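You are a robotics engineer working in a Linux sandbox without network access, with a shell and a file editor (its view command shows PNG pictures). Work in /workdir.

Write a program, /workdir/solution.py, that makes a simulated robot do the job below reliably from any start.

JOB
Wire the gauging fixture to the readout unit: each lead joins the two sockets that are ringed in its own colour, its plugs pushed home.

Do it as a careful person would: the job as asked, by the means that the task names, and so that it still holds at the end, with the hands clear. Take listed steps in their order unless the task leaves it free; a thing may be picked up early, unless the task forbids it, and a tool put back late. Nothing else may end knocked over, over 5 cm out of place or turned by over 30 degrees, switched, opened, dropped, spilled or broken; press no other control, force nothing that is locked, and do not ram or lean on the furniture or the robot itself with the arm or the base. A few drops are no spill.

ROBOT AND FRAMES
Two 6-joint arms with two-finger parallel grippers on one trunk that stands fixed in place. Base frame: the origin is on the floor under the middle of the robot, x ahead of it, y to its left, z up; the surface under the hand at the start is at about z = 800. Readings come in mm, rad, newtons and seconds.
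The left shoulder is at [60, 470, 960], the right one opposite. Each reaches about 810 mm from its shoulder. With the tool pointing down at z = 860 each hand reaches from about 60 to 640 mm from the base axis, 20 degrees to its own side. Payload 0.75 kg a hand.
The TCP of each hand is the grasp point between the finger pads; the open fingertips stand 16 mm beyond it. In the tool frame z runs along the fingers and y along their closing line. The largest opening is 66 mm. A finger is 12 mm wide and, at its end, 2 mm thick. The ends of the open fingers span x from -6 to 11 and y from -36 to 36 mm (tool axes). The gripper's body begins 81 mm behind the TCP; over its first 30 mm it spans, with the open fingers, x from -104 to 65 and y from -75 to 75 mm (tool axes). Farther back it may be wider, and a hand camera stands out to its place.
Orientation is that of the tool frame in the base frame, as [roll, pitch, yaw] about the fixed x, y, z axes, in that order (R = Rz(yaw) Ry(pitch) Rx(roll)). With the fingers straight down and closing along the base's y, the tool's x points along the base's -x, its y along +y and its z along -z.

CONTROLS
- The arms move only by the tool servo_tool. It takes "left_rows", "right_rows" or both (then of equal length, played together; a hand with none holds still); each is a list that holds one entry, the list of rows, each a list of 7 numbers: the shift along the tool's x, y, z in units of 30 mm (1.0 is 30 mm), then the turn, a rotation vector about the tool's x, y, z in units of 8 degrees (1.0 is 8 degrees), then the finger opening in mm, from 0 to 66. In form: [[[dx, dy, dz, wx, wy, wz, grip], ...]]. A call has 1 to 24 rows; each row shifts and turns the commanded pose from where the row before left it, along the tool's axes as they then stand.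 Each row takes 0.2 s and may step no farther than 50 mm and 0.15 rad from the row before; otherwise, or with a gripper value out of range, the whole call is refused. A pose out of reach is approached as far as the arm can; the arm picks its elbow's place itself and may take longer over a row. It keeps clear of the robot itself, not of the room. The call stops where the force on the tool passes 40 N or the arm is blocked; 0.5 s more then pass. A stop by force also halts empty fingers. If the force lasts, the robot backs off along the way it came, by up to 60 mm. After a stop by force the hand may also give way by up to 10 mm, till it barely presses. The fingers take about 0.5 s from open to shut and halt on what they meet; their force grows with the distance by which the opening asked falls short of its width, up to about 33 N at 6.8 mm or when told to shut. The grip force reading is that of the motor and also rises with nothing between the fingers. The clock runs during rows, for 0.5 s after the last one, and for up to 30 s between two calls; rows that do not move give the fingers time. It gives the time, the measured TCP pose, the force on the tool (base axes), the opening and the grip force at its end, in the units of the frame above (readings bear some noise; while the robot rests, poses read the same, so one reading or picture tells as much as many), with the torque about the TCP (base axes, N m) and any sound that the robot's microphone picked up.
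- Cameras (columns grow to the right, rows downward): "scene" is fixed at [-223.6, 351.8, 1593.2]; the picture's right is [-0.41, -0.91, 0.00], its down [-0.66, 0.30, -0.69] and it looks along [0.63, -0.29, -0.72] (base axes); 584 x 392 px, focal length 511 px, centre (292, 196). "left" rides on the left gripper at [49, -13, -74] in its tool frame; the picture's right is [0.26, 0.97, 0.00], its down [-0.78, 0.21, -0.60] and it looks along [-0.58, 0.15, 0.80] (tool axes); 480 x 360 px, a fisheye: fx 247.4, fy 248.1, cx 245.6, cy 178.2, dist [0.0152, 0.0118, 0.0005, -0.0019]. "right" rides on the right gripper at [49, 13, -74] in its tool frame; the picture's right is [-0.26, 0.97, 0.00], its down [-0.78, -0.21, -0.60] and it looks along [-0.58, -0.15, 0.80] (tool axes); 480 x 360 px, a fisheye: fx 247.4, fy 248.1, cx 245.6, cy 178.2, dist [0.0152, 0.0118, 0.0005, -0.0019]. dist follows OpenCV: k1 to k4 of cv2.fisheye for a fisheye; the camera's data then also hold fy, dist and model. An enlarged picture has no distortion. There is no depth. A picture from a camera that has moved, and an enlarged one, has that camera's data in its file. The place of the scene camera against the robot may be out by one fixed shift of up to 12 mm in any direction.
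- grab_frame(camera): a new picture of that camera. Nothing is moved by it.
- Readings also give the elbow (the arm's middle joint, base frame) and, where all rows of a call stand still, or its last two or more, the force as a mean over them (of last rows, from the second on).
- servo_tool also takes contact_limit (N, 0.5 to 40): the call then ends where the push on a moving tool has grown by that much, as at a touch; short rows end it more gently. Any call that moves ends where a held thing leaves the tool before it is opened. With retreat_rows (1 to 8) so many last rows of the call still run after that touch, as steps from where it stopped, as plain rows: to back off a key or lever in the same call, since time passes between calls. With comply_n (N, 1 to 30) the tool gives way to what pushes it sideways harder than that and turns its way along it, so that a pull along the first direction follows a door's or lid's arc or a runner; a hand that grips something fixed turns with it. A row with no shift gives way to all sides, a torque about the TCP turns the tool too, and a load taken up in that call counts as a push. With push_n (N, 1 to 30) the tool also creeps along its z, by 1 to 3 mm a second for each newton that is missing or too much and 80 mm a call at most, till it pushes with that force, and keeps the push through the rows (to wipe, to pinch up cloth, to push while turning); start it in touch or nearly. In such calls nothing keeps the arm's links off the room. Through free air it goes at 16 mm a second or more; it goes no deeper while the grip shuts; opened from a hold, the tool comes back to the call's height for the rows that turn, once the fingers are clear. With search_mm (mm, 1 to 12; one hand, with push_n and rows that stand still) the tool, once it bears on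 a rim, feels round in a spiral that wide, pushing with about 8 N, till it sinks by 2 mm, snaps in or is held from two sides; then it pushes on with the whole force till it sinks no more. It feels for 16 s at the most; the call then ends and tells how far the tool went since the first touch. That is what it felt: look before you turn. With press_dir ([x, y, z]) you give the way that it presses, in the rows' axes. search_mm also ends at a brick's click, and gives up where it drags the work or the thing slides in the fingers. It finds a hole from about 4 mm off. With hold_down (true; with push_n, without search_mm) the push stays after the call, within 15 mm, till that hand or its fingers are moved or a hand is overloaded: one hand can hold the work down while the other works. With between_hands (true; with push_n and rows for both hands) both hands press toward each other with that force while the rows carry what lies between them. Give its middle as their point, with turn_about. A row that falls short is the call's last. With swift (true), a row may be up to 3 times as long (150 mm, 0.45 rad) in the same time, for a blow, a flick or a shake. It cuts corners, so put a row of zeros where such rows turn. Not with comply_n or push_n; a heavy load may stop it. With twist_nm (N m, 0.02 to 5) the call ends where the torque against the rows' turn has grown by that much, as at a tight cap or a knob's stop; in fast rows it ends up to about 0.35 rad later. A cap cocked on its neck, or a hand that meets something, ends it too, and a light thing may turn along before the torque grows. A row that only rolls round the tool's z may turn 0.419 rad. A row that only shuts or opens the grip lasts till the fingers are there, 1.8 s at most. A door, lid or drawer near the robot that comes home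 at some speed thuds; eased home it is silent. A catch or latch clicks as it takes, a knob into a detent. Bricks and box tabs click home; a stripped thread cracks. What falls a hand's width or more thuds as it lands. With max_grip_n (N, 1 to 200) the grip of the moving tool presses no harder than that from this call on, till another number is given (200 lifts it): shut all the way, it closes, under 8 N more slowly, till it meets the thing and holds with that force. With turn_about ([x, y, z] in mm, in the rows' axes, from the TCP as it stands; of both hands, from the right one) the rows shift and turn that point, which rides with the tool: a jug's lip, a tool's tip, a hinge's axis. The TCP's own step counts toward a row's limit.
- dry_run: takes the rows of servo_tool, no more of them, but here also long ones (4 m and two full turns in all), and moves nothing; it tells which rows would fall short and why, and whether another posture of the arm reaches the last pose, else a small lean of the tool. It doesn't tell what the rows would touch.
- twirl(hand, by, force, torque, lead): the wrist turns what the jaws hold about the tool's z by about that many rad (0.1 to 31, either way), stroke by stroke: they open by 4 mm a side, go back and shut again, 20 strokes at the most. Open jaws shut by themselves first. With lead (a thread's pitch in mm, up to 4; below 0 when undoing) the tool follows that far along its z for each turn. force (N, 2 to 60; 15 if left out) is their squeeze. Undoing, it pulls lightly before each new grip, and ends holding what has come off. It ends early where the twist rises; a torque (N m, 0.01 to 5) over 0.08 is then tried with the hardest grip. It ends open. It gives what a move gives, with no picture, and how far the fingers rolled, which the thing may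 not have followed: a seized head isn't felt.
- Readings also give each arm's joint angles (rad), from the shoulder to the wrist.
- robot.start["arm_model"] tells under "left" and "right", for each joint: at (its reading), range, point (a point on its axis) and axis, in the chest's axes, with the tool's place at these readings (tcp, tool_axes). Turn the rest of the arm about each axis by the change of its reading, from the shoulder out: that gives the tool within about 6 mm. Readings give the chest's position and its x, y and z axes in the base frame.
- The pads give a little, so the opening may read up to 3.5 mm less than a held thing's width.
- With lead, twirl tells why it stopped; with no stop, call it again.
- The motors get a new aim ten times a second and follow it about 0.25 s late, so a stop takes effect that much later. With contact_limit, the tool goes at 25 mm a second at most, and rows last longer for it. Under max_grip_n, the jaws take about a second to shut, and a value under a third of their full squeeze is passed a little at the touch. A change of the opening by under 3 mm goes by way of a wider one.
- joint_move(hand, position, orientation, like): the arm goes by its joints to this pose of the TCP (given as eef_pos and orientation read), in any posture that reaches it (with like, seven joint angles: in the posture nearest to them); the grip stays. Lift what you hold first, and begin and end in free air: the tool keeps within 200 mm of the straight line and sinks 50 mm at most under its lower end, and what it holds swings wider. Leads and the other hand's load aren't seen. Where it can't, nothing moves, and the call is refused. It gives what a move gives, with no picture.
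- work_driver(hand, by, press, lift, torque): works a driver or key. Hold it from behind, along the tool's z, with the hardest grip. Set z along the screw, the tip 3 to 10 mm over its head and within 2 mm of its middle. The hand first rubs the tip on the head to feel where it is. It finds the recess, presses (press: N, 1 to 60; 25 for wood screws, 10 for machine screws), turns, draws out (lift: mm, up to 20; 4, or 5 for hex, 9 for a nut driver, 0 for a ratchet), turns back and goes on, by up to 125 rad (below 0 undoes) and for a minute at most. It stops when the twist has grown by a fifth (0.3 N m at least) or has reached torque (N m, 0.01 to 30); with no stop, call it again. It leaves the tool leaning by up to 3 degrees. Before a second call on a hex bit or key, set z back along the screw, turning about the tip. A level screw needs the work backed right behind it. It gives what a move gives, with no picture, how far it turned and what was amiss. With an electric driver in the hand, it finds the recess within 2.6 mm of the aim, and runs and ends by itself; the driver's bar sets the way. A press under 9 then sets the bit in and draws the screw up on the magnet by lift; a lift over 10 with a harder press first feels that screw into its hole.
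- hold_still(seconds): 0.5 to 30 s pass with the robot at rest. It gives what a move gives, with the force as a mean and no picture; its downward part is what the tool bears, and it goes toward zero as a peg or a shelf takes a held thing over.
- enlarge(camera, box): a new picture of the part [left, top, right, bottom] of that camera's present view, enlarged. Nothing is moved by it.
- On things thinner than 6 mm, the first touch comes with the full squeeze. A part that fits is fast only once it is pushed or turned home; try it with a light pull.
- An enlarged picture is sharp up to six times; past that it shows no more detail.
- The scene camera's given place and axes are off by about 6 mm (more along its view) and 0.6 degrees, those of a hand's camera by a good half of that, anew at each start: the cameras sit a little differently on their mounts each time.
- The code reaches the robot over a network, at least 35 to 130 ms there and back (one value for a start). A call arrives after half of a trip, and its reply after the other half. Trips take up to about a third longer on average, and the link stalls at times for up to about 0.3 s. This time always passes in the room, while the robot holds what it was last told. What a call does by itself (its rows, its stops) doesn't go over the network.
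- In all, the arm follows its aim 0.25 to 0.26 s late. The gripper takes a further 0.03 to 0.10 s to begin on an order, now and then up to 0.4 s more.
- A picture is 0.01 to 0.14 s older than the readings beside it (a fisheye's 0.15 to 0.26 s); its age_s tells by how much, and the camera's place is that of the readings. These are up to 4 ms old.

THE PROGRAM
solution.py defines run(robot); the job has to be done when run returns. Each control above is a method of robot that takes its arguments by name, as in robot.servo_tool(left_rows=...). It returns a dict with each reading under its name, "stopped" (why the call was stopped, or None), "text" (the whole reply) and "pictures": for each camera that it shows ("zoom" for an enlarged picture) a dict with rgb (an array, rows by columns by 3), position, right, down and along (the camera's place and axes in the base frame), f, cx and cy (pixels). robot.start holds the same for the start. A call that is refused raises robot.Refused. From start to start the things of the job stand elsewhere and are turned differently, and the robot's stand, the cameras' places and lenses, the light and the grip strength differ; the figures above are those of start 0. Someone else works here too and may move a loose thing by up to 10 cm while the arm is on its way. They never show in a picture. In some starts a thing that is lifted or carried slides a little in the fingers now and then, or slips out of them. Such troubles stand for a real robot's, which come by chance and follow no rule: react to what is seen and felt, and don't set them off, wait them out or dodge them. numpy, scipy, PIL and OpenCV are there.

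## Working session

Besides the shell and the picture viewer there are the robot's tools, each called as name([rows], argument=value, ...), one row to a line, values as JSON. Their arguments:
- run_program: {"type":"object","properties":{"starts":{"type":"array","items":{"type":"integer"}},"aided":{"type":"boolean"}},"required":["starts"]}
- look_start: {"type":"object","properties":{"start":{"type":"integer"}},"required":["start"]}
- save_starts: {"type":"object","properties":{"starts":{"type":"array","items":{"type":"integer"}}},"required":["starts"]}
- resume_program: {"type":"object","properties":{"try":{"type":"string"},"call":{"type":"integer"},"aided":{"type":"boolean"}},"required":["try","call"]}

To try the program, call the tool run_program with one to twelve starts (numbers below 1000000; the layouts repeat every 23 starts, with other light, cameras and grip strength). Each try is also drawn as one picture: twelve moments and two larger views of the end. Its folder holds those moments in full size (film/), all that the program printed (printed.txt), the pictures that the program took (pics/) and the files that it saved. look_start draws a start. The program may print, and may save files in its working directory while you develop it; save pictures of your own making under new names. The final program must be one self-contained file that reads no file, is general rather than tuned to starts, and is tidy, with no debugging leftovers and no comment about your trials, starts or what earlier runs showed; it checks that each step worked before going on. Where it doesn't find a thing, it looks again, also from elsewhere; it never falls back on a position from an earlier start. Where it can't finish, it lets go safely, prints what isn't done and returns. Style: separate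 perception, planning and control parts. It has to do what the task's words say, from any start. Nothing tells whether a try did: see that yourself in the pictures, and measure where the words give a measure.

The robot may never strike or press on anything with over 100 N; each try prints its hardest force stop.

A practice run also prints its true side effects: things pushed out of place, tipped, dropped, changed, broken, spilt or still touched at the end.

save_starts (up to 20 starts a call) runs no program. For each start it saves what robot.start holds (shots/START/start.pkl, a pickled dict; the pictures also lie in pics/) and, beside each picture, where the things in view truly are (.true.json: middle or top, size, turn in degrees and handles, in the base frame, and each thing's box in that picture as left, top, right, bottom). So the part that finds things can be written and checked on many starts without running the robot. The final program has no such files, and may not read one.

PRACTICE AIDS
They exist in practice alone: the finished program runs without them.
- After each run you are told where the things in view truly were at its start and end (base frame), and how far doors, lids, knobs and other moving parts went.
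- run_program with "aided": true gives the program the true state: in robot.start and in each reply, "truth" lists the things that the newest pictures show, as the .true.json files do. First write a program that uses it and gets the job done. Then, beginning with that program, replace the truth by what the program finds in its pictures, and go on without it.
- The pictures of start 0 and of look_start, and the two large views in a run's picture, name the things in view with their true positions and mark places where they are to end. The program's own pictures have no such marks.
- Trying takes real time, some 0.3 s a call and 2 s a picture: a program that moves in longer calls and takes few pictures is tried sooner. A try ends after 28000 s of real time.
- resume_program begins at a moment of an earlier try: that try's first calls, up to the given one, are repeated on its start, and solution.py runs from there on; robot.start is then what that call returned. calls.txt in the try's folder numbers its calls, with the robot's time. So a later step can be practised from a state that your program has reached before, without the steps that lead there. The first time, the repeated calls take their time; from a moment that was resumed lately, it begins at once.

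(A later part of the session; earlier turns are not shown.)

```bash
cd /workdir; ls; wc -l src/*; cat src/40_planning.py
```

```text
dev
pics
runs
shots
solution.py
src
start0
view
  235 src/10_geometry.py
  138 src/20_picture.py
  145 src/22_sockets.py
  330 src/24_plugs.py
  138 src/30_calibration.py
  341 src/40_planning.py
  277 src/50_control.py
  357 src/60_job.py
 1961 total
# ======================================================================================
# Planning
# ======================================================================================

OWN_HAND = {"fixture": "left", "readout": "right"}
HOVER, SEATED, STEEP = 45.0, 2.0, np.radians(88)
MAX_OPENING, RELEASE = 66.0, 22.0
INSPECTION_VIEWS = {"readout": ((0, 72), (25, 55), (-25, 55)), "fixture": ((0, 35), (-30, 35), (30, 35))}


def between(start, goal, step, turn_step):
    """Evenly spaced poses on the straight way to a goal, which is the last of them."""
    shift, turn = goal[:3, 3] - start[:3, 3], rotvec(goal[:3, :3] @ start[:3, :3].T)
    count = max(1, int(np.ceil(max(norm(shift) / step, norm(turn) / turn_step))))
    return [frame(rot(turn * share) @ start[:3, :3], start[:3, 3] + shift * share)
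            for share in np.arange(1, count + 1) / count]


def subdivide(chain, start, goal, step, turn_step):
    """Joint angles on the way to a goal, such that the tool's steps stay within the limits."""
    count = 1
    while True:
        path = np.linspace(start, goal, count + 1)
        poses = [chain.pose(q) for q in path]
        steps = [inverse(a) @ b for a, b in zip(poses, poses[1:])]
        excess = max(max(norm(s[:3, 3]) / step, norm(rotvec(s[:3, :3])) / turn_step) for s in steps)
        if excess <= 1:
            return path[1:]
        count = int(np.ceil(count * excess))


def distance_to(points, boxes):
    """The least distance of points from boxes, below zero inside of one."""
    least = np.inf
    for local, low, high in boxes:
        outside = np.abs(apply(local, points) - (low + high) / 2) - (high - low) / 2
        least = min(least, (norm(np.maximum(outside, 0)) + np.minimum(outside.max(1), 0)).min())
    return least


def hand_axes(axis, up, lean):
    """The tool's axes for holding a plug from the side `up`, leaning back over its cable."""
    up = unit(up - (up @ axis) * axis)
    x, z = axis * np.cos(lean) + up * np.sin(lean), axis * np.sin(lean) - up * np.cos(lean)
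    return np.array([x, np.cross(z, x), z]).T


def grasp_pose(plug, lean, roll, opening, table_z):
    """The tool's pose with the fingertips beside the plug's barrel, just over the table."""
    axis = unit(plug.axis * [1, 1, 0])
    axes = hand_axes(axis, rot(axis * roll) @ UP, lean)
    tips = np.concatenate([finger_corners(opening, side)[0] for side in (-1, 1)]) @ axes.T
    up = rot(axis * roll) @ UP
    position = plug.at(GRIP_AT) - tips.mean(0) - 3.0 * up
    return frame(axes, position + up * max(table_z + 1.0 - (position + tips)[:, 2].min(), 0) / up[2])


def plugging_pose(held, inward, socket, up, gap):
    """The tool's pose that has the held plug's face `gap` before the socket, the hand toward `up`."""
    axes = hand_axes(inward, up, 0) @ hand_axes(held.axis, -UP, 0).T
    return frame(axes, socket - gap * inward - axes @ held.face)


def stand_off(held):
    """The gap before a socket at which the camera sees its ring well."""
    return max(30.0, 46 + (CAMERA_PLACE - held.face) @ held.axis)


def viewing_pose(target, heading, elevation, distance, roll):
    """The tool's pose that has the camera look at a target from that side, past the fingertips."""
    back = level(heading) * np.cos(elevation) + UP * np.sin(elevation)
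    top = rot(back * roll) @ np.cross(back, level(heading + np.pi / 2))
    axes = hand_axes(top, back, VIEW_ANGLE)
    return frame(axes, target + distance * back - axes @ CAMERA_PLACE)


@dataclass
class Grasp:
    hand: str
    pose: np.ndarray
    opening: float

    @property
    def hover(self):
        """The pose from which the camera sees the whole plug, beyond the fingertips."""
        return self.pose @ frame(np.eye(3), [-13, 0, -58])

    @property
    def poses(self):
        """The poses before, at and after the grasp."""
        return [self.hover, self.pose, shifted(self.pose, HOVER * UP)]


class Planner:
    """Chooses postures and routes that are in easy reach and keep the hand clear of things."""

    LOW = np.array([-0.6, -1.2, 0.5, -2.8, 0.3, -2.85])
    HIGH = np.array([1.9, 1.1, 2.8, 2.8, 1.95, 2.85])
    PARKED = np.array([-0.1, -0.3, 1.8, 0.0, 1.6, 0.0])

    def __init__(self, calibration):
        self.calibration = calibration
        self.plugged = set()

    def seated(self, kind, colour):
        """Points along a plug in its socket and the stiff start of its cable."""
        device = self.calibration.device(kind)
        return Plug(colour, device.socket(colour), device.inward).at(np.linspace(0, -55, 6))

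    def boxes(self):
        """The obstacles: for each the transform into its frame and its two corners."""
        for kind in self.calibration.first_seen:
            device = self.calibration.device(kind)
            local = inverse(frame(rot(UP * device.yaw), device.middle))
            for low, high in DEVICE_BOXES[kind]:
                yield local, np.array(low), np.array(high)
            for colour in device.colours:
                if (kind, colour) in self.plugged:
                    ends = apply(local, self.seated(kind, colour))
                    yield local, ends.min(0) - PLUG_RADIUS, ends.max(0) + PLUG_RADIUS

    def arches(self):
        """Boxes like the obstacles', round the space that the cables of seated plugs arch through."""
        for kind, colour in self.plugged:
            readout = self.calibration.device("readout")
            foot = readout.socket(colour) - 90 * readout.inward + 25 * UP
            if kind == "readout":
                yield np.eye(4), foot - [30, 45, 200], foot + [50, 45, 0]
            else:
                line = np.linspace(self.calibration.device(kind).socket(colour) + 70 * UP, foot, 5)
                for ends in zip(line, line[1:]):
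                    yield np.eye(4), np.min(ends, 0) - [30, 0, 200], np.max(ends, 0) + [20, 0, 0]

    def clearance(self, poses, opening, cables=False):
        """The least distance between the hand and the obstacles, with or without the cables."""
        points = np.concatenate([apply(pose, hand_points(opening)) for pose in poses])
        parts = [(inverse(pose), *np.array(box)) for pose in poses for box in HAND_BOXES]
        plugs = np.reshape([self.seated(*socket) for socket in self.plugged], (-1, 3))
        return min(distance_to(points, [*self.boxes(), *(self.arches() if cables else ())]),
                   distance_to(plugs, parts) - PLUG_RADIUS if self.plugged else np.inf)

    def room(self, poses, opening):
        """The least distance between the hand and anything that it should not brush in passing."""
        return min(self.clearance(poses, opening, cables=True), self.height(poses, opening))

    def height(self, poses, opening):
        """The least height of the hand over the table."""
        return min(apply(pose, hand_points(opening))[:, 2].min() for pose in poses) - self.calibration.table_z

    def posture(self, hand, pose):
        """The joint angles for a pose, or None where they leave the comfortable range."""
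        joints = self.calibration.posture(hand, pose)
        return joints if joints is not None and np.all((joints > self.LOW) & (joints < self.HIGH)) else None

    def route(self, hand, start, goal, opening, margin):
        """Joint angles that lead up as far as needed, across and down to the goal's angles."""
        calibration = self.calibration
        ends = [calibration.tool_pose(hand, q) for q in (start, goal)]
        low, high = calibration.chains[hand].range + [[0.12], [-0.12]]
        for height in min(end[2, 3] for end in ends) + np.arange(0, 260, 20):
            tops = [shifted(end, UP * max(height - end[2, 3], 0)) for end in ends]
            rise, fall = (np.clip(calibration.path_through(hand, q, between(end, top, 30, 1)), low, high)
                          for q, end, top in zip((start, goal), ends, tops))
            count = int(max(norm(tops[1] - tops[0])[:3].max() / 30, np.abs(fall[-1] - rise[-1]).max() / 0.12)) + 1
            across = np.linspace(rise[-1], fall[-1], count + 1)
            poses = [calibration.tool_pose(hand, q) for q in across]
            if self.room(poses, opening) >= margin:
                break
        return [*rise[:-1], *across, *fall[-2::-1], goal]

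    def calibration_views(self, hand, start, device, count):
        """Postures that show the device's rings with the wrist turned in many ways."""
        elevations = (35, 50) if device.kind == "readout" else (50, 70, 85)
        headings = np.arange(140, 221, 20) if device.kind == "readout" else np.arange(0, 360, 30)
        views = []
        for heading, elevation, roll in np.radians(grid(headings, elevations, np.arange(0, 360, 30))):
            pose = viewing_pose(device.middle, heading + device.yaw, elevation, 210, roll)
            if abs(pose[:3, 1] @ device.row) > 0.6 and self.height([pose], 66) > 60:
                joints = self.posture(hand, pose)
                if joints is not None and self.clearance([pose], 66) > 45:
                    views.append(joints)
        chosen = [start]
        while views and len(chosen) <= count:
            spread = norm((np.array(views)[:, None] - chosen) * [2, 2, 2, 1, 2, 0.7]).min(1)
            chosen.append(views.pop(spread.argmax()))
        tour = [chosen.pop(0)]
        while chosen:
            tour.append(chosen.pop(np.abs(np.array(chosen) - tour[-1]).max(1).argmin()))
        return tour[1:]

    def view(self, hand, target, headings, elevation, distance, rolls=(0, np.pi)):
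        """The first posture that looks at a target from one of the headings with room to spare."""
        for lift, heading, roll in itertools.product((0, 25, 50, 75, 100), headings, rolls):
            pose = viewing_pose(target, heading, elevation, distance + lift, roll)
            if self.room([pose], MAX_OPENING) > 15:
                joints = self.posture(hand, pose)
                if joints is not None:
                    return joints
        return None

    def grasps(self, hand, plug, usual):
        """The ways to pick up a lying plug, the most suitable first."""
        ways = []
        for lean, roll, opening in grid([30, 22, 14, 6, 38, -10], np.arange(-24, 25, 6), sorted({usual, min(usual, 17.0)})):
            pose = grasp_pose(plug, np.radians(lean), np.radians(roll), opening, self.calibration.table_z)
            grasp = Grasp(hand, pose, opening)
            clearance = self.clearance(grasp.poses, opening)
            cost = abs(lean - 28) / 10 + (roll / 10) ** 2 + abs(usual - opening) / 4 + max(6 - clearance, 0)
            if clearance > 1:
                ways.append((cost, grasp))
        for _, grasp in sorted(ways, key=lambda way: way[0]):
            if all(self.posture(hand, pose) is not None for pose in grasp.poses):
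                yield grasp

    def plugging_side(self, hand, held, kind):
        """The best side of the socket for the hand to be on, or None if none will do."""
        if not self.calibration.has_sighted(hand, kind):
            return None
        device = self.calibration.device(kind)
        if kind == "readout":
            turns = np.radians([0, 15, -15, 30, -30])
            sides = [rot(device.inward * turn) @ UP for turn in turns]
        else:
            turns = np.radians(np.arange(0, 180, 12))
            sides = level(device.yaw + np.sign(self.calibration.chains[hand].shoulder[1]) * (np.pi / 2 + turns))
            turns = turns - np.radians(24)
        best, least = None, np.inf
        for turn, side in zip(turns, sides):
            poses = [plugging_pose(held, device.inward, device.socket(held.colour), side, gap)
                     for gap in (0, stand_off(held))]
            clearance = min(self.clearance(poses[:1], RELEASE), self.height(poses[:1], RELEASE))
            postures = [self.posture(hand, pose) for pose in poses] if clearance > 3 else [None]
            if all(joints is not None for joints in postures):
                wrist = postures[0][3:5]
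                cost = abs(turn) + 4 * max(0.6 - wrist[1], 0) + max(abs(wrist[0]) - 1.6, 0) + max(8 - clearance, 0) / 8
                if cost < least:
                    best, least = side, cost
        return best

    def grasp_for(self, plug, kind, others, usual):
        """The best grasp on a lying plug, if any, and whether it can go straight into the device."""
        fallback, opening = None, self.opening_for(plug, others, usual)
        for hand in sorted(HANDS, key=lambda hand: hand != OWN_HAND[kind]):
            for grasp in itertools.islice(self.grasps(hand, plug, opening), 12):
                if self.plugging_side(hand, plug.moved(inverse(grasp.pose)), kind) is not None:
                    return grasp, True
                fallback = fallback or grasp
        return fallback, False

    def socketed_grasp(self, plug, kind):
        """A grasp on a plug that stands in a socket, and the plug in the tool frame."""
        model = Plug(plug.colour, np.array([0, 0, TABLE_Z + PLUG_RADIUS]), level(0))
        for lean in np.radians([30, 14]):
            held = model.moved(inverse(grasp_pose(model, lean, 0, RELEASE, TABLE_Z)))
            side = self.plugging_side(OWN_HAND[kind], held, kind)
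            if side is not None:
                return Grasp(OWN_HAND[kind], plugging_pose(held, plug.axis, plug.face, side, 0), RELEASE), held
        return None, None

    def reaching(self, hand, place, roll):
        """A posture that has the hand reach out to a place with the last joint at `roll`, if any."""
        toward_shoulder = unit((self.calibration.chains[hand].shoulder - place) * [1, 1, 0])
        for pitch in np.radians([30, 50, 70, 85]):
            joints = self.posture(hand, frame(hand_axes(toward_shoulder, UP, -pitch), place))
            if joints is not None:
                return np.r_[joints[:5], roll]
        return None

    def hoist(self, hand, start, kind):
        """Postures that raise a lead by one plug till it hangs free, and lay the other plug down for a device."""
        home, outward = self.home_of_plugs(kind)
        for short in range(0, 400, 30):
            postures = [self.reaching(hand, home - (short + back) * outward + (LEAD_LENGTH + rise) * UP, start[5])
                        for back, rise in ((0, 25), (20, -60), (200, -220))]
            if all(joints is not None for joints in postures):
                return postures
        return []

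    def view_down(self, place, headings=()):
        """A hand and its posture that look down on a place, the nearer hand first."""
        for hand in sorted(HANDS, key=lambda hand: norm(self.calibration.chains[hand].shoulder - place)):
            for ways, rolls in ((headings, [0]), (np.radians([90, -90, 180]), [0, np.pi])):
                joints = self.view(hand, place, ways, STEEP, 170, rolls)
                if joints is not None:
                    return hand, joints
        return None, None

    def home_of_plugs(self, kind):
        """Where, and pointing which way, a plug lies handy for the device."""
        device = self.calibration.device(kind)
        outward = device.row * (1 if kind == "fixture" else -1)
        place = device.middle + 100 * outward - (120 if kind == "fixture" else 85) * level(device.yaw)
        return np.r_[place[:2], self.calibration.table_z + PLUG_RADIUS], outward

    def search_views(self, kind):
        """Hands and postures that look down all along the bench, at the likeliest places first."""
        home, outward = self.home_of_plugs(kind)
        heading = np.arctan2(-outward[1], -outward[0])
        steps = grid([0], np.arange(-540, 200, 90)).tolist() + grid([120], np.arange(-470, 200, 130)).tolist()
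        steps.sort(key=lambda step: abs(step[1] + 10) + 2 * step[0])
        for hand in sorted(HANDS, key=lambda hand: hand != OWN_HAND[kind]):
            for ahead, along in list(steps):
                place = home + [ahead, 0, 0] + along * outward
                joints = self.view(hand, place, [heading, np.pi], STEEP, 170)
                if joints is not None:
                    steps.remove([ahead, along])
                    yield hand, joints

    def is_loose(self, plug, eye):
        """Tells a plug on the bench from one in a socket and from the look of a device."""
        middle = plug.at(GRIP_AT)
        for kind, colour in self.plugged:
            device = self.calibration.device(kind)
            socketed = device.socket(colour) + GRIP_AT * device.inward
            if colour == plug.colour and norm(np.cross(socketed - eye, unit(middle - eye))) < 20:
                return False
        return distance_to(np.linspace(middle, eye, 40), self.boxes()) > 0

    def opening_for(self, plug, others, usual):
        """An opening that lets the fingers pass between a plug and its neighbours."""
        own = plug.at(np.arange(-30, 0, 4))
        gaps = [norm(own[:, None] - other.at(np.arange(-30, 4, 4))).min() for other in others]
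        return float(np.clip(round(min([gap for gap in gaps if gap > 8], default=99) - 2), 16, usual))

    def resting_poses(self, hand, start, held, kind, others):
        """Poses of the tool that lay a held plug down where it is easy to take up for the device."""
        home, outward = self.home_of_plugs(kind)
        far_socket = self.calibration.device(other_of(OWN_HAND, kind)).socket(held.colour)
        places = grid([0, -50, 50, *range(-100, -400, -50)], [0, -25, 25], np.radians([0, 45, -45, 90, -90]))
        for (cables, margin), (along, ahead, turn) in itertools.product(((True, 15), (False, 15)), places):
            plug = Plug(held.colour, home + along * outward + [ahead, 0, 0], rot(turn * UP) @ outward)
            pose = plugging_pose(held, plug.axis, plug.face, UP, 0)
            pose = shifted(pose, UP * max(2 - self.height([pose], RELEASE), 2))
            crowded = any(norm(other.face - plug.face) < 30 for other in others)
            if crowded or norm(plug.at(BOOT_END) - far_socket) > 0.75 * LEAD_LENGTH:
                continue
            joints = self.posture(hand, pose) if self.clearance([pose], RELEASE, cables) > margin else None
            if joints is not None and abs(joints[5] - start[5]) < 2.5 and self.grasp_for(plug, kind, others, 21.0)[1]:
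                yield pose
```

```bash
cd /workdir; cat src/50_control.py
```

```text
# ======================================================================================
# Control
# ======================================================================================

class Setback(Exception):
    """A step did not work."""


class Arm:
    """Moves one soft arm accurately and takes pictures with its camera.

    A joint comes to rest short of its command: it sags under weight and sticks by friction.
    Each command therefore leads by the expected lag, and by the spring of any force to exert.
    """

    ROW_SHIFT, ROW_TURN, ROW_COUNT = 30.0, np.radians(8), 24
    STIFFNESS = np.array([105, 215, 200, 48, 80, 10]) * 1e3
    FRICTION = np.array([3.5, 4.5, 7.5, 2.5, 1.5, 4.0]) * 1e-3
    FRICTION_PER_SAG = np.array([0, 0.46, 0, 0, 0, 0])
    ELBOW_WEIGHT, WRIST_WEIGHT, HAND_WEIGHT = 6.0, 2.8, 3.3
    FINE_JOINTS = ([3, 4], [2, 3, 4], [0, 3, 4], [0, 2, 3, 4], [0, 1, 2, 3, 4, 5])

    def __init__(self, rig, hand):
        self.rig, self.hand, self.chain = rig, hand, rig.calibration.chains[hand]
        self.opening = min(self.width, MAX_OPENING)
        self.held, self.taken_from = None, None   # a plug in the tool frame; the pose that gripped it
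        self.bias, self.spring = np.zeros(6), np.zeros(6)
        self.command, self.command_known = self.joints + self.lag(self.joints, 0), False

    @property
    def width(self):
        return self.rig.reply[self.hand + "_width"]

    @property
    def joints(self):
        rough = np.array(self.rig.reply[self.hand + "_joint angles"])[Chain.JOINTS]
        return self.chain.solve(read_pose(self.rig.reply, self.hand), rough)[0]

    @property
    def pose(self):
        return self.rig.calibration.tool_pose(self.hand, self.joints)

    def lag(self, joints, ways):
        """How far the command must lead joints that arrive going these ways (-1, 0 or 1)."""
        pose, axes, points = self.chain.links(joints)
        weights = ((self.ELBOW_WEIGHT, points[2], 2), (self.WRIST_WEIGHT, points[4], 3),
                   (self.HAND_WEIGHT, pose[:3, 3], 5))
        sag = sum(weight * np.cross(axes, place - points)[:, 2] * (np.arange(6) < bearers)
                  for weight, place, bearers in weights) / self.STIFFNESS
        return sag + self.bias + ways * (self.FRICTION + self.FRICTION_PER_SAG * np.abs(sag))

    def play(self, commands, step=45.0, rest=2, **options):
        """Commands a series of joint angles; tells why it was stopped, if it was."""
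        path = [self.command]
        for command in commands:
            path += list(subdivide(self.chain, path[-1], command, step, 0.14))
        path += [path[-1]] * rest
        poses = [self.chain.pose(q) for q in path]
        steps = [inverse(a) @ b for a, b in zip(poses, poses[1:])]
        rows = [[*(s[:3, 3] / self.ROW_SHIFT), *(rotvec(s[:3, :3]) / self.ROW_TURN), self.opening]
                for s in steps]
        for first in range(0, len(rows), self.ROW_COUNT):
            part = np.array(rows[first:first + self.ROW_COUNT])
            stopped = self.rig.call("servo_tool", **{self.hand + "_rows": [part.tolist()]}, **options)
            if stopped:
                self.command, self.command_known = self.joints + self.lag(self.joints, 0), False
                self.spring = np.zeros(6)
                return stopped
            self.command = path[first + len(part)]
        return None

    def follow(self, path, step=45.0, force=None, **options):
        """Follows a path of joint angles, freely or exerting a force on what the tool touches."""
        before = last = self.joints
        lead, ways, commands = self.command - self.spring - before, np.zeros(6), []
        self.spring = np.zeros(6)
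        if force is not None:
            self.spring = self.chain.jacobian(path[-1])[1][:3].T @ force / self.STIFFNESS
        for joints in path:
            moves = np.abs(joints - last) > 1e-3
            ways, last = np.where(moves, np.sign(joints - last), ways), np.where(moves, joints, last)
            commands.append(joints + np.where(ways, self.lag(joints, ways), lead) + self.spring)
        stopped = self.play(commands, step, **options)
        if not stopped and force is None:
            trust = np.clip(np.abs(path[-1] - before) / 0.01, 0, 1) * 0.5
            self.bias = np.clip(self.bias + trust * np.clip(path[-1] - self.joints, -0.012, 0.012), -0.04, 0.04)
        return stopped

    def through(self, poses, step=25.0, **options):
        return self.follow(self.rig.calibration.path_through(self.hand, self.joints, poses), step, **options)

    def glide(self, goal, step=25.0, **options):
        """Goes along a straight line."""
        return self.through(between(self.pose, goal, 20.0, 0.1), step, **options)

    def anchor(self):
        """Makes the robot's command the same as the one reckoned with here, in free air."""
        if not self.command_known:
            pose = self.chain.pose(self.command)
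            self.command_known = not self.rig.call(
                "joint_move", hand=self.hand, position=pose[:3, 3].tolist(),
                orientation=Rotation.from_matrix(pose[:3, :3]).as_euler("xyz").tolist(),
                like=np.insert(self.command, 2, 0).tolist())

    def travel(self, goal, opening=None, step=45.0, margin=25.0):
        """Goes round the obstacles to the given joint angles."""
        if goal is None:
            raise Setback("a place is out of reach")
        self.opening = self.opening if opening is None else opening
        room = max(self.opening, round(self.width))
        stopped = self.follow(self.rig.planner.route(self.hand, self.joints, goal, room, margin), step)
        if stopped:
            raise Setback(f"a move was stopped: {stopped}")
        self.command_known &= norm(self.chain.pose(goal)[:3, 3] - self.chain.pose(self.joints)[:3, 3]) < 8
        self.anchor()

    def settle(self, goal, point, weights, tolerance=1.0, tries=4, force=None):
        """Brings a point of the tool to its goal, with the joints that stick least.

        `weights` is a matrix that scales the point's error by how much each direction matters.
        """
        for attempt in range(tries + 1):
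            pose, jacobian = self.pose, self.chain.jacobian(self.joints)[1]
            error = np.r_[weights @ (apply(goal, point) - apply(pose, point)),
                          20 * rotvec(goal[:3, :3] @ pose[:3, :3].T)]
            if norm(error) <= tolerance or attempt == tries:
                return norm(error)
            lever = np.cross(jacobian[3:].T, pose[:3, :3] @ point).T
            slopes = np.vstack([weights @ (jacobian[:3] + lever), 20 * jacobian[3:]])
            for free in self.FINE_JOINTS:
                change = np.zeros(6)
                change[free] = np.linalg.lstsq(slopes[:, free], error, rcond=None)[0]
                if norm(slopes @ change - error) < 0.7 * tolerance:
                    break
            if self.follow([self.joints + change], force=force, rest=1):
                return np.inf

    def grip(self, opening):
        self.opening = float(opening)
        return self.play([], rest=3)

    def look(self, at=None, radius=None):
        """The camera's whole view, or an enlarged one of the surroundings of a point."""
        calibration = self.rig.calibration
        if at is None:
            reply = self.rig.robot.grab_frame(camera=self.hand)
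        else:
            lens = Picture(self.rig.robot.start["pictures"][self.hand],
                           calibration.camera_pose(self.hand, self.joints))
            reply = self.rig.robot.enlarge(camera=self.hand, box=lens.box_around(at, radius))
        shot = next(iter(reply["pictures"].values()))
        tool = stated_pose(shot) @ inverse(calibration.stated_mounts[self.hand])
        joints = self.chain.solve(tool, self.joints)[0]
        picture = Picture(shot, calibration.camera_pose(self.hand, joints), self.hand, joints)
        picture.hide_fingers(calibration.tool_pose(self.hand, joints), self.width)
        return picture

    def close_on(self, grasp):
        """Brings the open fingers to a grasp and shuts them on the plug there."""
        self.opening = grasp.opening
        stopped = self.glide(grasp.pose, rest=1)
        if stopped or self.settle(grasp.pose, FINGERTIP, np.diag([0.4, 0.4, 1]), tries=2) > 3:
            raise Setback("the fingers did not get beside the plug")
        self.grip(0)
        self.taken_from = grasp.pose
        if not self.holds_plug:
            raise Setback(f"the fingers closed to {self.width:.1f} mm, which is not a plug")

    def take(self, grasp, plug):
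        """Goes down from over a plug, grips and lifts it."""
        self.opening = grasp.opening
        if self.glide(shifted(grasp.pose, 12 * UP), rest=1):
            raise Setback("something is in the way of the fingers")
        self.close_on(grasp)
        self.held = plug.moved(inverse(self.pose))
        if self.glide(shifted(self.pose, HOVER * UP - 25 * plug.axis), rest=0) or not self.holds_plug:
            raise Setback("the plug slipped out as it was lifted")

    @property
    def holds_plug(self):
        return self.opening == 0 and 9.5 < self.width < 2 * PLUG_RADIUS + 0.3

    def let_go(self):
        """Opens the fingers and draws them back along their length."""
        self.held = None
        if self.opening < RELEASE and self.width < RELEASE - 3:
            self.grip(RELEASE)
        way = unit(UP * 0.3 - self.pose[:3, 2])
        self.glide(shifted(self.pose, 40 * way), rest=0)


class Insertion:
    """Brings a held plug's pin into a socket by touch, and pushes the plug home."""

    FEEL_FORCE, PUSH_FORCES = 7.0, (11.0, 12.0, 13.0, 15.0, 18.0, 21.0)

    def __init__(self, arm, socket, inward, side):
        self.arm, self.held, self.socket, self.inward, self.side = arm, arm.held, socket, inward, side

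    def pose(self, gap):
        return plugging_pose(self.held, self.inward, self.socket, self.side, gap)

    @property
    def gap(self):
        return (self.socket - apply(self.arm.pose, self.held.face)) @ self.inward

    def press(self, start, force):
        """Pushes on by a short step, in line with the pose `start`; tells how far the plug went."""
        before, depth = self.gap, (self.arm.pose - start)[:3, 3] @ self.inward
        self.arm.glide(shifted(start, (depth + 2) * self.inward), 5, force=force * self.inward, rest=1)
        return before - self.gap

    def enter(self):
        """Sets the pin on the socket and feels round in small circles till it gives way to a push."""
        arm, pin, force = self.arm, self.held.at(PIN_LENGTH), self.FEEL_FORCE * self.inward
        sideways = np.eye(3) - np.outer(self.inward, self.inward)
        if arm.glide(self.pose(PIN_LENGTH + 3.5)) or self.gap > PIN_LENGTH + 10:
            return False
        arm.settle(self.pose(PIN_LENGTH + 2.5), pin, 0.3 * np.eye(3) + 0.7 * sideways, tries=2)
        touching, aim = self.pose(PIN_LENGTH), np.zeros(3)
        for radius, promising_depth in ((0, 1.5), (0, 1.0), (2.0, 0.0), (3.2, -2.0)):
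            turns = np.arange(9 if radius else 0) * np.pi / 4
            circle = [aim + radius * rot(turn * self.inward) @ self.side for turn in turns]
            if arm.through([shifted(touching, shift) for shift in circle + [aim]], 5, force=force, rest=1):
                return False
            aim += 0.5 * sideways @ (apply(touching, pin) - apply(arm.pose, pin))
            if self.gap < PIN_LENGTH - promising_depth:
                if self.press(arm.pose, self.PUSH_FORCES[0]) > 1.3 or self.gap < PIN_LENGTH - 4.5:
                    return True
        return False

    def push(self):
        """Pushes ever harder till the plug has snapped in and goes no farther; tells whether it has."""
        arm, start = self.arm, self.arm.pose
        for force in self.PUSH_FORCES[1:]:
            halted = self.press(start, force) < 0.7
            if halted and arm.rig.heard("snap") or norm(np.cross((arm.pose - start)[:3, 3], self.inward)) > 3:
                break
        arm.glide(arm.pose, force=np.zeros(3), rest=1)
        return arm.rig.heard("snap") and not arm.rig.heard("pop")

    def withdraw(self):
        self.arm.glide(shifted(self.arm.pose, -22 * self.inward), 6, force=np.zeros(3), rest=0)


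class Rig:
    """The robot with its latest readings, its calibration, its planner and its arms."""

    def __init__(self, robot):
        self.robot, self.reply, self.sounds = robot, robot.start, ""
        self.calibration = Calibration(robot.start)
        self.planner = Planner(self.calibration)
        self.arms = {hand: Arm(self, hand) for hand in HANDS}

    def call(self, control, **arguments):
        """Uses one of the robot's controls; tells why it was stopped or refused, if it was."""
        try:
            self.reply = getattr(self.robot, control)(**arguments)
        except self.robot.Refused as refusal:
            return f"refused ({refusal})"
        self.sounds += str(self.reply.get("heard", ""))
        return self.reply["stopped"] or ("out of reach" if "out of reach" in self.reply["text"] else None)

    def heard(self, sound):
        return sound in self.sounds

    def park(self, hand):
        arm = self.arms[hand]
        if np.abs(arm.joints - Planner.PARKED).max() > 0.15:
            arm.travel(Planner.PARKED, margin=60)

    def arm(self, hand):
        """One arm, with the other out of its way."""
        self.park(other_of(HANDS, hand))
        return self.arms[hand]
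```

```bash
cd /workdir; cat src/60_job.py; cat dev/trace.py; cat dev/ed.py
```

```text
# ======================================================================================
# The job
# ======================================================================================

class Job:
    """Surveys the bench, connects the eight plugs and inspects them."""

    def __init__(self, robot):
        self.rig = Rig(robot)
        self.calibration, self.planner = self.rig.calibration, self.rig.planner
        self.plugged = self.planner.plugged
        self.to_do, self.lying = [], []
        self.unseated = {}   # plugs that stand in their sockets but may not be home, with their gaps

    # ------------------------------------------------------------ finding things

    def tour(self, arm, kind, count):
        """Pictures of a device from many sides."""
        pictures = []
        for joints in self.planner.calibration_views(arm.hand, arm.joints, self.calibration.device(kind), count):
            arm.travel(joints, MAX_OPENING, margin=45)
            pictures.append(arm.look())
        return pictures

    def survey(self, kind):
        """Finds a device and calibrates its hand on it."""
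        hand = OWN_HAND[kind]
        arm, side = self.rig.arm(hand), np.sign(self.calibration.chains[hand].shoulder[1])
        for x, y in itertools.product((460, 530, 390), (140, 20, 270, -110)):
            target = np.array([x, side * y, TABLE_Z + SOCKET_HEIGHT[kind]])
            joints = self.planner.view(hand, target, [np.pi], np.radians(50), 260)
            if joints is None:
                continue
            arm.travel(joints, MAX_OPENING, margin=70)
            picture = arm.look()
            device = find_device(picture, kind, self.calibration.table_z)
            if device is None:
                continue
            self.calibration.add_device(device)
            pictures = [picture, *self.tour(arm, kind, 7)]
            self.calibration.add_fingers(pictures, arm.width)
            if self.calibration.learn(pictures, kind, needed=5):
                return
        raise Setback(f"the {kind} was not found")

    def cross_check(self, kind):
        """Has the other hand sight a device too, so that both arms agree on where things are."""
        pictures = self.tour(self.rig.arm(other_of(HANDS, OWN_HAND[kind])), kind, 4)
        if len(pictures) > 1:
            self.calibration.learn(pictures, kind, needed=2)

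    def note_plugs(self, picture):
        """Remembers the loose plugs that a picture shows, and gives them."""
        found = [plug for plug in find_lying_plugs(picture, self.calibration.table_z)
                 if self.planner.is_loose(plug, picture.eye)]
        self.lying = found + [old for old in self.lying if not any(
            new.colour == old.colour and norm(new.face - old.face) < 200 for new in found)]
        return found

    def forget(self, plug):
        self.lying = [other for other in self.lying if other is not plug]

    def remembered(self, kind, colour):
        """The likeliest remembered plug for a socket: the nearer end, while both are loose."""
        home = self.planner.home_of_plugs(kind)[0]
        plugs = [plug for plug in self.lying if plug.colour == colour]
        if len(plugs) < 2 and all(colour != plugged for _, plugged in self.plugged):
            plugs = [plug for plug in plugs if norm(plug.face - home) < 0.55 * LEAD_LENGTH]
        return min(plugs, key=lambda plug: norm(plug.face - home), default=None)

    def look_down(self, hand, joints):
        """An overview of the bench from a posture."""
        arm = self.rig.arm(hand)
        arm.travel(joints, MAX_OPENING, margin=20)
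        return arm.look()

    def search(self, kind, colour):
        """Gives plugs that may be the one for a socket, looking over the bench as needed."""
        views, hints = self.planner.search_views(kind), 6
        while hints:
            plug = self.remembered(kind, colour)
            if plug is not None:
                hints -= 1
                yield plug
                self.forget(plug)
            elif view := next(views, None):
                self.note_plugs(self.look_down(*view))
            else:
                return

    def leads_in_the_way(self, plug):
        """The colours of the leads that lie on a plug's lead, and of those where the fingers would close."""
        hand, joints = self.planner.view_down(plug.at(BARREL_END), [np.arctan2(-plug.axis[1], -plug.axis[0])])
        on_top, beside = set(), set()
        if hand is not None:
            picture = self.look_down(hand, joints)
            found = self.note_plugs(picture)
            for new in (new for new in found if new.colour == plug.colour):
                on_top |= leads_on_top(picture, new, self.calibration.table_z) | plugs_behind(new, found)
                beside |= leads_beside(picture, new)
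        return on_top, beside

    def lies_under(self, kind, colour, upper):
        """Tells whether a lead's loose end is seen to lie under the lead `upper`."""
        plug = self.remembered(kind, colour)
        return plug is not None and upper in self.leads_in_the_way(plug)[0]

    def close_in(self, plug, kind, usual):
        """Hovers over a plug till it is seen to lie still there; gives it and its grasp, if any."""
        grasp = self.planner.grasp_for(plug, kind, self.lying, usual)[0]
        for _ in range(4):
            if grasp is None:
                hand, joints = self.planner.view_down(plug.at(GRIP_AT))
            else:
                hand, joints = grasp.hand, self.planner.posture(grasp.hand, grasp.hover)
            if hand is None:
                return plug, None
            arm = self.rig.arm(hand)
            arm.travel(joints, grasp.opening if grasp else MAX_OPENING)
            self.forget(plug)
            found = [new for new in self.note_plugs(arm.look(plug.at(GRIP_AT), 55)) if new.colour == plug.colour]
            found = found or [new for new in self.note_plugs(arm.look()) if new.colour == plug.colour]
            if not found:
                break
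            before, plug = plug, min(found, key=lambda new: norm(new.face - plug.face))
            hovered, grasp = grasp, self.planner.grasp_for(plug, kind, self.lying, usual)[0]
            still = norm(plug.face - before.face) < 12 and angle_between(plug.axis, before.axis) < 0.2
            if still and (grasp is None or hovered and grasp.hand == hand):
                return plug, grasp
        return None, None

    # ------------------------------------------------------------ connecting

    def clear_way(self, plug, kind):
        """Gives precedence to the leads that lie on or right beside the one whose turn it is."""
        if (kind, plug.colour) not in self.to_do and any(other == kind for other, _ in self.to_do):
            on_top, beside = self.leads_in_the_way(plug)
            for colour in sorted(on_top) + sorted(beside - on_top):
                if (kind, colour) in self.to_do and (colour in on_top or not self.lies_under(kind, colour, plug.colour)):
                    self.connect(kind, colour)

    def pick(self, kind, colour, opening):
        """Finds and lifts the plug for a socket; gives the arm, or None if it is out of sight or reach."""
        for hint in self.search(kind, colour):
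            self.clear_way(hint, kind)
            plug, grasp = self.close_in(hint, kind, opening)
            if grasp is not None:
                arm = self.rig.arms[grasp.hand]
                arm.take(grasp, plug)
                self.forget(plug)
                return arm
            if plug is not None:
                break
        return None

    def pull_out(self, kind, colour):
        """Takes a plug out of its socket; gives the arm."""
        device = self.calibration.device(kind)
        plug = Plug(colour, device.socket(colour) - self.unseated[kind, colour] * device.inward, device.inward)
        grasp, held = self.planner.socketed_grasp(plug, kind)
        if grasp is None:
            raise Setback("the plug in the socket is out of reach")
        arm = self.rig.arm(grasp.hand)
        arm.travel(self.planner.posture(arm.hand, grasp.hover), grasp.opening)
        arm.close_on(grasp)
        start = arm.pose
        arm.glide(shifted(start, -22 * plug.axis), 6, force=-4 * plug.axis)
        if (start - arm.pose)[:3, 3] @ plug.axis < 15:
            raise Setback("the plug did not come out")
        del self.unseated[kind, colour]
        arm.held = held
        return arm

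    def fetch(self, kind, colour, opening):
        """Gets hold of the plug for a socket, be it loose or in there; gives the arm, or None."""
        if (kind, colour) in self.plugged:
            self.plugged.remove((kind, colour))
            self.unseated[kind, colour] = 0.0
        return self.pull_out(kind, colour) if (kind, colour) in self.unseated else self.pick(kind, colour, opening)

    def line_up(self, arm, kind):
        """Holds the plug before its socket and measures both there; gives the insertion."""
        device, held = self.calibration.device(kind), arm.held
        socket = device.socket(held.colour)
        for _ in range(3):
            side = self.planner.plugging_side(arm.hand, held, kind)
            if side is None:
                raise Setback("the plug cannot go in as it is held")
            goal = plugging_pose(held, device.inward, socket, side, stand_off(held))
            face = apply(arm.pose, held.face) - socket
            if face @ device.inward < 0 and norm(np.cross(face, device.inward)) < 25:
                arm.glide(goal)
            else:
                arm.travel(self.planner.posture(arm.hand, goal), step=30)
            if not arm.holds_plug:
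                raise Setback("the plug slipped out")
            picture = arm.look(apply(arm.pose, held.face), 45)
            before, held = held, find_held_plug(picture, self.calibration.tool_pose(arm.hand, picture.joints), held)
            if held.score < 0.45:
                raise Setback("the plug was not seen in the fingers")
            arm.held = held
            if angle_between(held.axis, before.axis) < 0.12:
                break
        ring = measure_ring(picture, device, socket, held.colour)
        if ring is not None and ring[1] < 0.5:
            socket = ring[0]
        return Insertion(arm, socket, device.inward, side)

    def plug_in(self, arm, kind):
        """Inserts the held plug and lets go of it once it is home.

        Between two attempts the plug is carried aside, as a loop of cable may have been in its way.
        """
        aside = 40 * UP - 70 * level(self.calibration.device(kind).yaw)
        for shift in (0.0, 0.0, 2.5, -2.5):
            insertion = self.line_up(arm, kind)
            insertion.socket = insertion.socket + shift * insertion.side
            self.rig.sounds = ""
            if insertion.enter() and insertion.push():
                self.plugged.add((kind, arm.held.colour))
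                arm.let_go()
                return
            insertion.withdraw()
            joints = self.planner.posture(arm.hand, shifted(insertion.pose(stand_off(arm.held)), aside))
            if joints is not None:
                arm.travel(joints, step=30, margin=5)
        raise Setback("the plug did not go home")

    def put_down(self, arm, kind):
        """Lays the held plug on the bench, handy for the device or else where it was taken from."""
        handy = self.planner.resting_poses(arm.hand, arm.joints, arm.held, kind, self.lying)
        for pose in itertools.chain(handy, [shifted(arm.taken_from, 3 * UP)]):
            joints = self.planner.posture(arm.hand, shifted(pose, HOVER * UP))
            if joints is not None:
                arm.travel(joints, step=30)
                arm.glide(pose)
                self.lying.insert(0, arm.held.moved(arm.pose))
                arm.let_go()
                return

    def finish_leads(self, kind, lost):
        """Connects the half-done leads that are not under a lost one, lest they be swept off with it."""
        for colour in COLOURS:
            half_done = (kind, colour) in self.to_do and (other_of(OWN_HAND, kind), colour) in self.plugged
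            if half_done and not self.lies_under(kind, colour, lost):
                self.connect(kind, colour)

    def lay_anew(self, kind, colour, opening):
        """Brings a plug that is out of sight or reach into the open, by the lead's other plug."""
        other = other_of(OWN_HAND, kind)
        if (other, colour) in self.to_do:
            self.to_do.remove((other, colour))
        self.finish_leads(other, colour)
        arm = self.fetch(other, colour, opening)
        if arm is None:
            raise Setback("neither of its plugs was seen where the fingers can reach it")
        self.lying = [plug for plug in self.lying if plug.colour != colour]
        for joints in self.planner.hoist(arm.hand, arm.joints, kind):
            arm.travel(joints, step=18)
            arm.play([], rest=8)   # the hanging plug stops swinging
        self.plug_in(arm, other)

    def connect(self, kind, colour):
        """Gets one plug into its socket, beginning anew after a setback."""
        self.to_do.remove((kind, colour))
        for opening in (21.0, 21.0, 17.0, 25.0):
            try:
                arm = self.fetch(kind, colour, opening)
                if arm is not None:
                    return self.plug_in(arm, kind)
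                self.lay_anew(kind, colour, opening)
            except Setback as setback:
                print(f"{colour} at the {kind}: {setback}")
                self.free_hands(kind)

    def free_hands(self, kind):
        """Puts down what the hands still hold, and takes them off the bench."""
        for arm in self.rig.arms.values():
            if arm.held is not None and arm.holds_plug:
                self.attempt(self.put_down, arm, kind)
            if arm.opening == 0 or self.planner.height([arm.pose], RELEASE) < 20:
                arm.let_go()

    # ------------------------------------------------------------ inspecting

    def inspect(self, kind):
        """Looks at a device from up to three sides and notes the plugs that are out or loose."""
        arm, device = self.rig.arm(OWN_HAND[kind]), self.calibration.device(kind)
        target, unsure = device.middle - 15 * device.inward, set(COLOURS)
        gaps = {}
        for turn, elevation in np.radians(INSPECTION_VIEWS[kind]):
            joints = self.planner.view(arm.hand, target, [device.yaw + np.pi + turn], elevation, 190)
            if joints is None or not unsure:
                continue
            arm.travel(joints, MAX_OPENING, margin=50)
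            picture = arm.look(target, 85)
            for colour in sorted(unsure):
                plug = find_socketed_plug(picture, device, colour)
                if plug.score > 0.4:
                    gaps[colour] = (device.socket(colour) - plug.face) @ device.inward
                elif socket_is_empty(picture, device, colour):
                    gaps.setdefault(colour, np.inf)
            unsure -= {colour for colour, gap in gaps.items() if gap < SEATED}
        for colour, gap in gaps.items():
            socket = kind, colour
            if gap >= SEATED:
                self.plugged.discard(socket)
            elif socket in self.unseated:
                self.plugged.add(socket)
            self.unseated.pop(socket, None)
            if SEATED <= gap < np.inf:
                self.unseated[socket] = gap

    # ------------------------------------------------------------ the whole

    def open_sockets(self, kinds=("readout", "fixture")):
        """The sockets still to do; each hand works toward its own side, away from its plugs."""
        sockets = []
        for kind in kinds:
            colours = self.calibration.first_seen[kind].colours if kind in self.calibration.first_seen else COLOURS
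            sockets += [(kind, colour) for colour in (colours[::-1] if kind == "readout" else colours)]
        return [socket for socket in sockets if socket not in self.plugged]

    def attempt(self, step, *arguments):
        """Takes a step that the job can go on without."""
        try:
            step(*arguments)
        except Setback as setback:
            print(f"{step.__name__.replace('_', ' ')}: {setback}")

    def wire(self):
        for arm in self.rig.arms.values():
            arm.anchor()
        for kind in OWN_HAND:
            self.survey(kind)
        for kind in OWN_HAND:
            self.attempt(self.cross_check, kind)
        for _ in range(3):
            self.to_do = self.open_sockets()
            while self.to_do:
                self.connect(*self.to_do[0])
            for kind in OWN_HAND:
                self.attempt(self.inspect, kind)
            if not self.open_sockets():
                return

    def run(self):
        self.attempt(self.wire)
        self.free_hands("readout")
        for hand in HANDS:
            self.attempt(self.rig.park, hand)
        left = [f"{colour} at the {kind}" for kind, colour in self.open_sockets()]
        print("Not done: " + ", ".join(left) if left else "All four leads are connected.")


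def run(robot):
    Job(robot).run()
import sys,time as _time; sys.path.insert(0,'/workdir/dev')
from rec import Rec
import pickle, traceback
np.set_printoptions(precision=1,suppress=True,linewidth=200)
LOG=open('my.txt','w'); STATE={}; CAP=2000; DROP=0
def say(*a):
    r=STATE.get('rec'); print('%3d'%(r._n-1 if r else 0),'%5.1f'%(STATE['job'].rig.reply['t'] if 'job' in STATE else 0),*a,file=LOG,flush=True)
def show(v):
    if isinstance(v,Plug): return f"<{v.colour[0]} {v.face} h{np.degrees(np.arctan2(v.axis[1],v.axis[0])):.0f} p{np.degrees(np.arcsin(v.axis[2])):.0f} s{v.score:.2f}>"
    if isinstance(v,Grasp): return f"<G {v.hand[0]} o{v.opening:.0f} lean{np.degrees(np.arcsin(v.pose[2,0])):.0f} roll{np.degrees(np.arcsin(v.pose[2,1])):.0f}>"
    if isinstance(v,Device): return f"<{v.kind} {v.middle} {v.yaw:.3f}>"
    if isinstance(v,Insertion): return f"<I {show(v.held)} d{v.socket-STATE['job'].calibration.device('fixture' if v.inward[2]<-.5 else 'readout').socket(v.held.colour)} side{np.round(v.side,2).tolist()}>"
    if isinstance(v,(list,tuple)): return '['+' '.join(map(show,v))+']'
    if isinstance(v,(float,np.floating)): return '%.2f'%v
    if isinstance(v,(Arm,Picture,Job,Planner,Calibration)): return ''
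    if isinstance(v,np.ndarray) and v.ndim>1: return ''
    return str(v)
def wrapf(owner,name,args=False,extra=None):
    f=globals()[name] if owner is None else getattr(owner,name)
    def g(*a,**k):
        try: r=f(*a,**k)
        except Setback as e: say(name,'SETBACK',e); raise
        if name=='pull_out' and r is None: return r
        say(name,*(show(x) for x in a[1:] if args),'->',show(r),extra(*a) if extra else '')
        return r
    g.__name__=name
    if owner is None: globals()[name]=g
    else: setattr(owner,name,g)
def where(I):
    tip=apply(I.arm.pose,I.held.at(PIN_LENGTH))-I.socket
    return f"{np.array([tip@np.cross(I.inward,I.side),tip@I.side,I.gap])} {I.arm.rig.sounds} w{I.arm.width}"
_hoist=Planner.hoist
for o,n,a,e in [(Job,'survey',1,lambda s,k:show(s.calibration.device(k))+str(np.round(s.calibration.values[OWN_HAND[k]]*np.r_[[57.3]*6,1,1,1,[57.3]*3,1,1,1,[57.3]*3],1))+show(s.calibration.table_z)),(Calibration,'learn',0,None),(Job,'cross_check',1,lambda s,k:show([s.calibration.device(k) for k in OWN_HAND])+''.join(str(np.round(s.calibration.values[h][:6]*57.3,1)) for h in HANDS)),(Calibration,'fit',0,lambda s:len(s.ring_sightings)),(Job,'note_plugs',0,None),(Job,'close_in',1,None),(Job,'leads_in_the_way',1,None),(Arm,'take',0,lambda s,*a:show(s.held)+str(s.width)),
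    (Arm,'settle',0,lambda s,goal,point,*a:apply(s.pose,point)-apply(goal,point)),(None,'find_held_plug',0,None),(Job,'line_up',0,None),(Insertion,'enter',0,where),(Insertion,'push',0,where),(Insertion,'press',0,lambda I,s,f:f'F{f} '+where(I)+str(np.array(I.arm.rig.reply[I.arm.hand+'_force']))),(Job,'connect',1,None),(Job,'put_down',0,None),(Job,'lay_anew',1,None),(Job,'finish_leads',1,None),(Job,'pull_out',1,lambda s,*a:[x.width for x in s.rig.arms.values()]),(Planner,'hoist',0,lambda s,h,q,k:h+str([s.calibration.tool_pose(h,j)[:3,3] for j in _hoist(s,h,q,k)])),(Job,'inspect',1,lambda s,k:str(s.open_sockets()))]+STATE.get('more',[]):
    wrapf(o,n,a,e)
_call=Rig.call
def call(self,control,**k):
    if self.reply['t']>CAP: raise RuntimeError('practice cap')
    if DROP and control=='servo_tool' and STATE.get('armed'):
        key=[x for x in k if x.endswith('_rows')][0]; rows=k[key][0]
        if rows[0][6]==0 and len(rows)>5:
            STATE['armed']=False; rng=STATE['rng']; cut=rng.integers(1,len(rows))
            k[key]=[rows[:cut][:18]+[[0]*6+[20]]*3+[[0]*7]*3]; _call(self,control,**k)
            say('   ! DROP at',np.array(self.reply[key[:-5]+'_eef_pos'])); return 'dropped'
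    s=_call(self,control,**k)
    if s or self.reply.get('heard'): say('   !',control,s or '',self.reply.get('heard',''))
    return s
Rig.call=call
_fsp=find_socketed_plug
def find_socketed_plug(p,d,c):
    r=_fsp(p,d,c); say('   socketed',c,'gap %.1f score %.2f'%((d.socket(c)-r.face)@d.inward,r.score)); return r
_take=Arm.take
def take(self,*a):
    r=_take(self,*a); STATE['armed']=STATE['rng'].random()<DROP; return r
Arm.take=take
def run(robot):
    STATE['rng']=np.random.default_rng(int(abs(sum(robot.start['left_eef_pos'])+robot.start['pictures']['left']['rgb'].sum())))
    STATE['rec']=robot=Rec(robot); STATE['job']=job=Job(robot); t=_time.process_time()
    try: job.run()
    except Exception: traceback.print_exc(file=LOG); print(traceback.format_exc()[-200:])
    finally:
        say('cpu',round(_time.process_time()-t)); c=job.calibration
        pickle.dump(dict(values=c.values,first={k:(d.kind,d.middle,d.yaw,d.colours) for k,d in c.first_seen.items()},plugged=job.plugged),open('cal.pkl','wb'))
def sub(path,a,b):
    path='/workdir/src/'+path; s=open(path).read(); assert s.count(a)==1,(path,a,s.count(a)); open(path,'w').write(s.replace(a,b))
def span(path,a,b,new):
    path='/workdir/src/'+path; s=open(path).read(); i=s.index(a); j=s.index(b,i) if b else len(s); open(path,'w').write(s[:i]+new+s[j:])
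```

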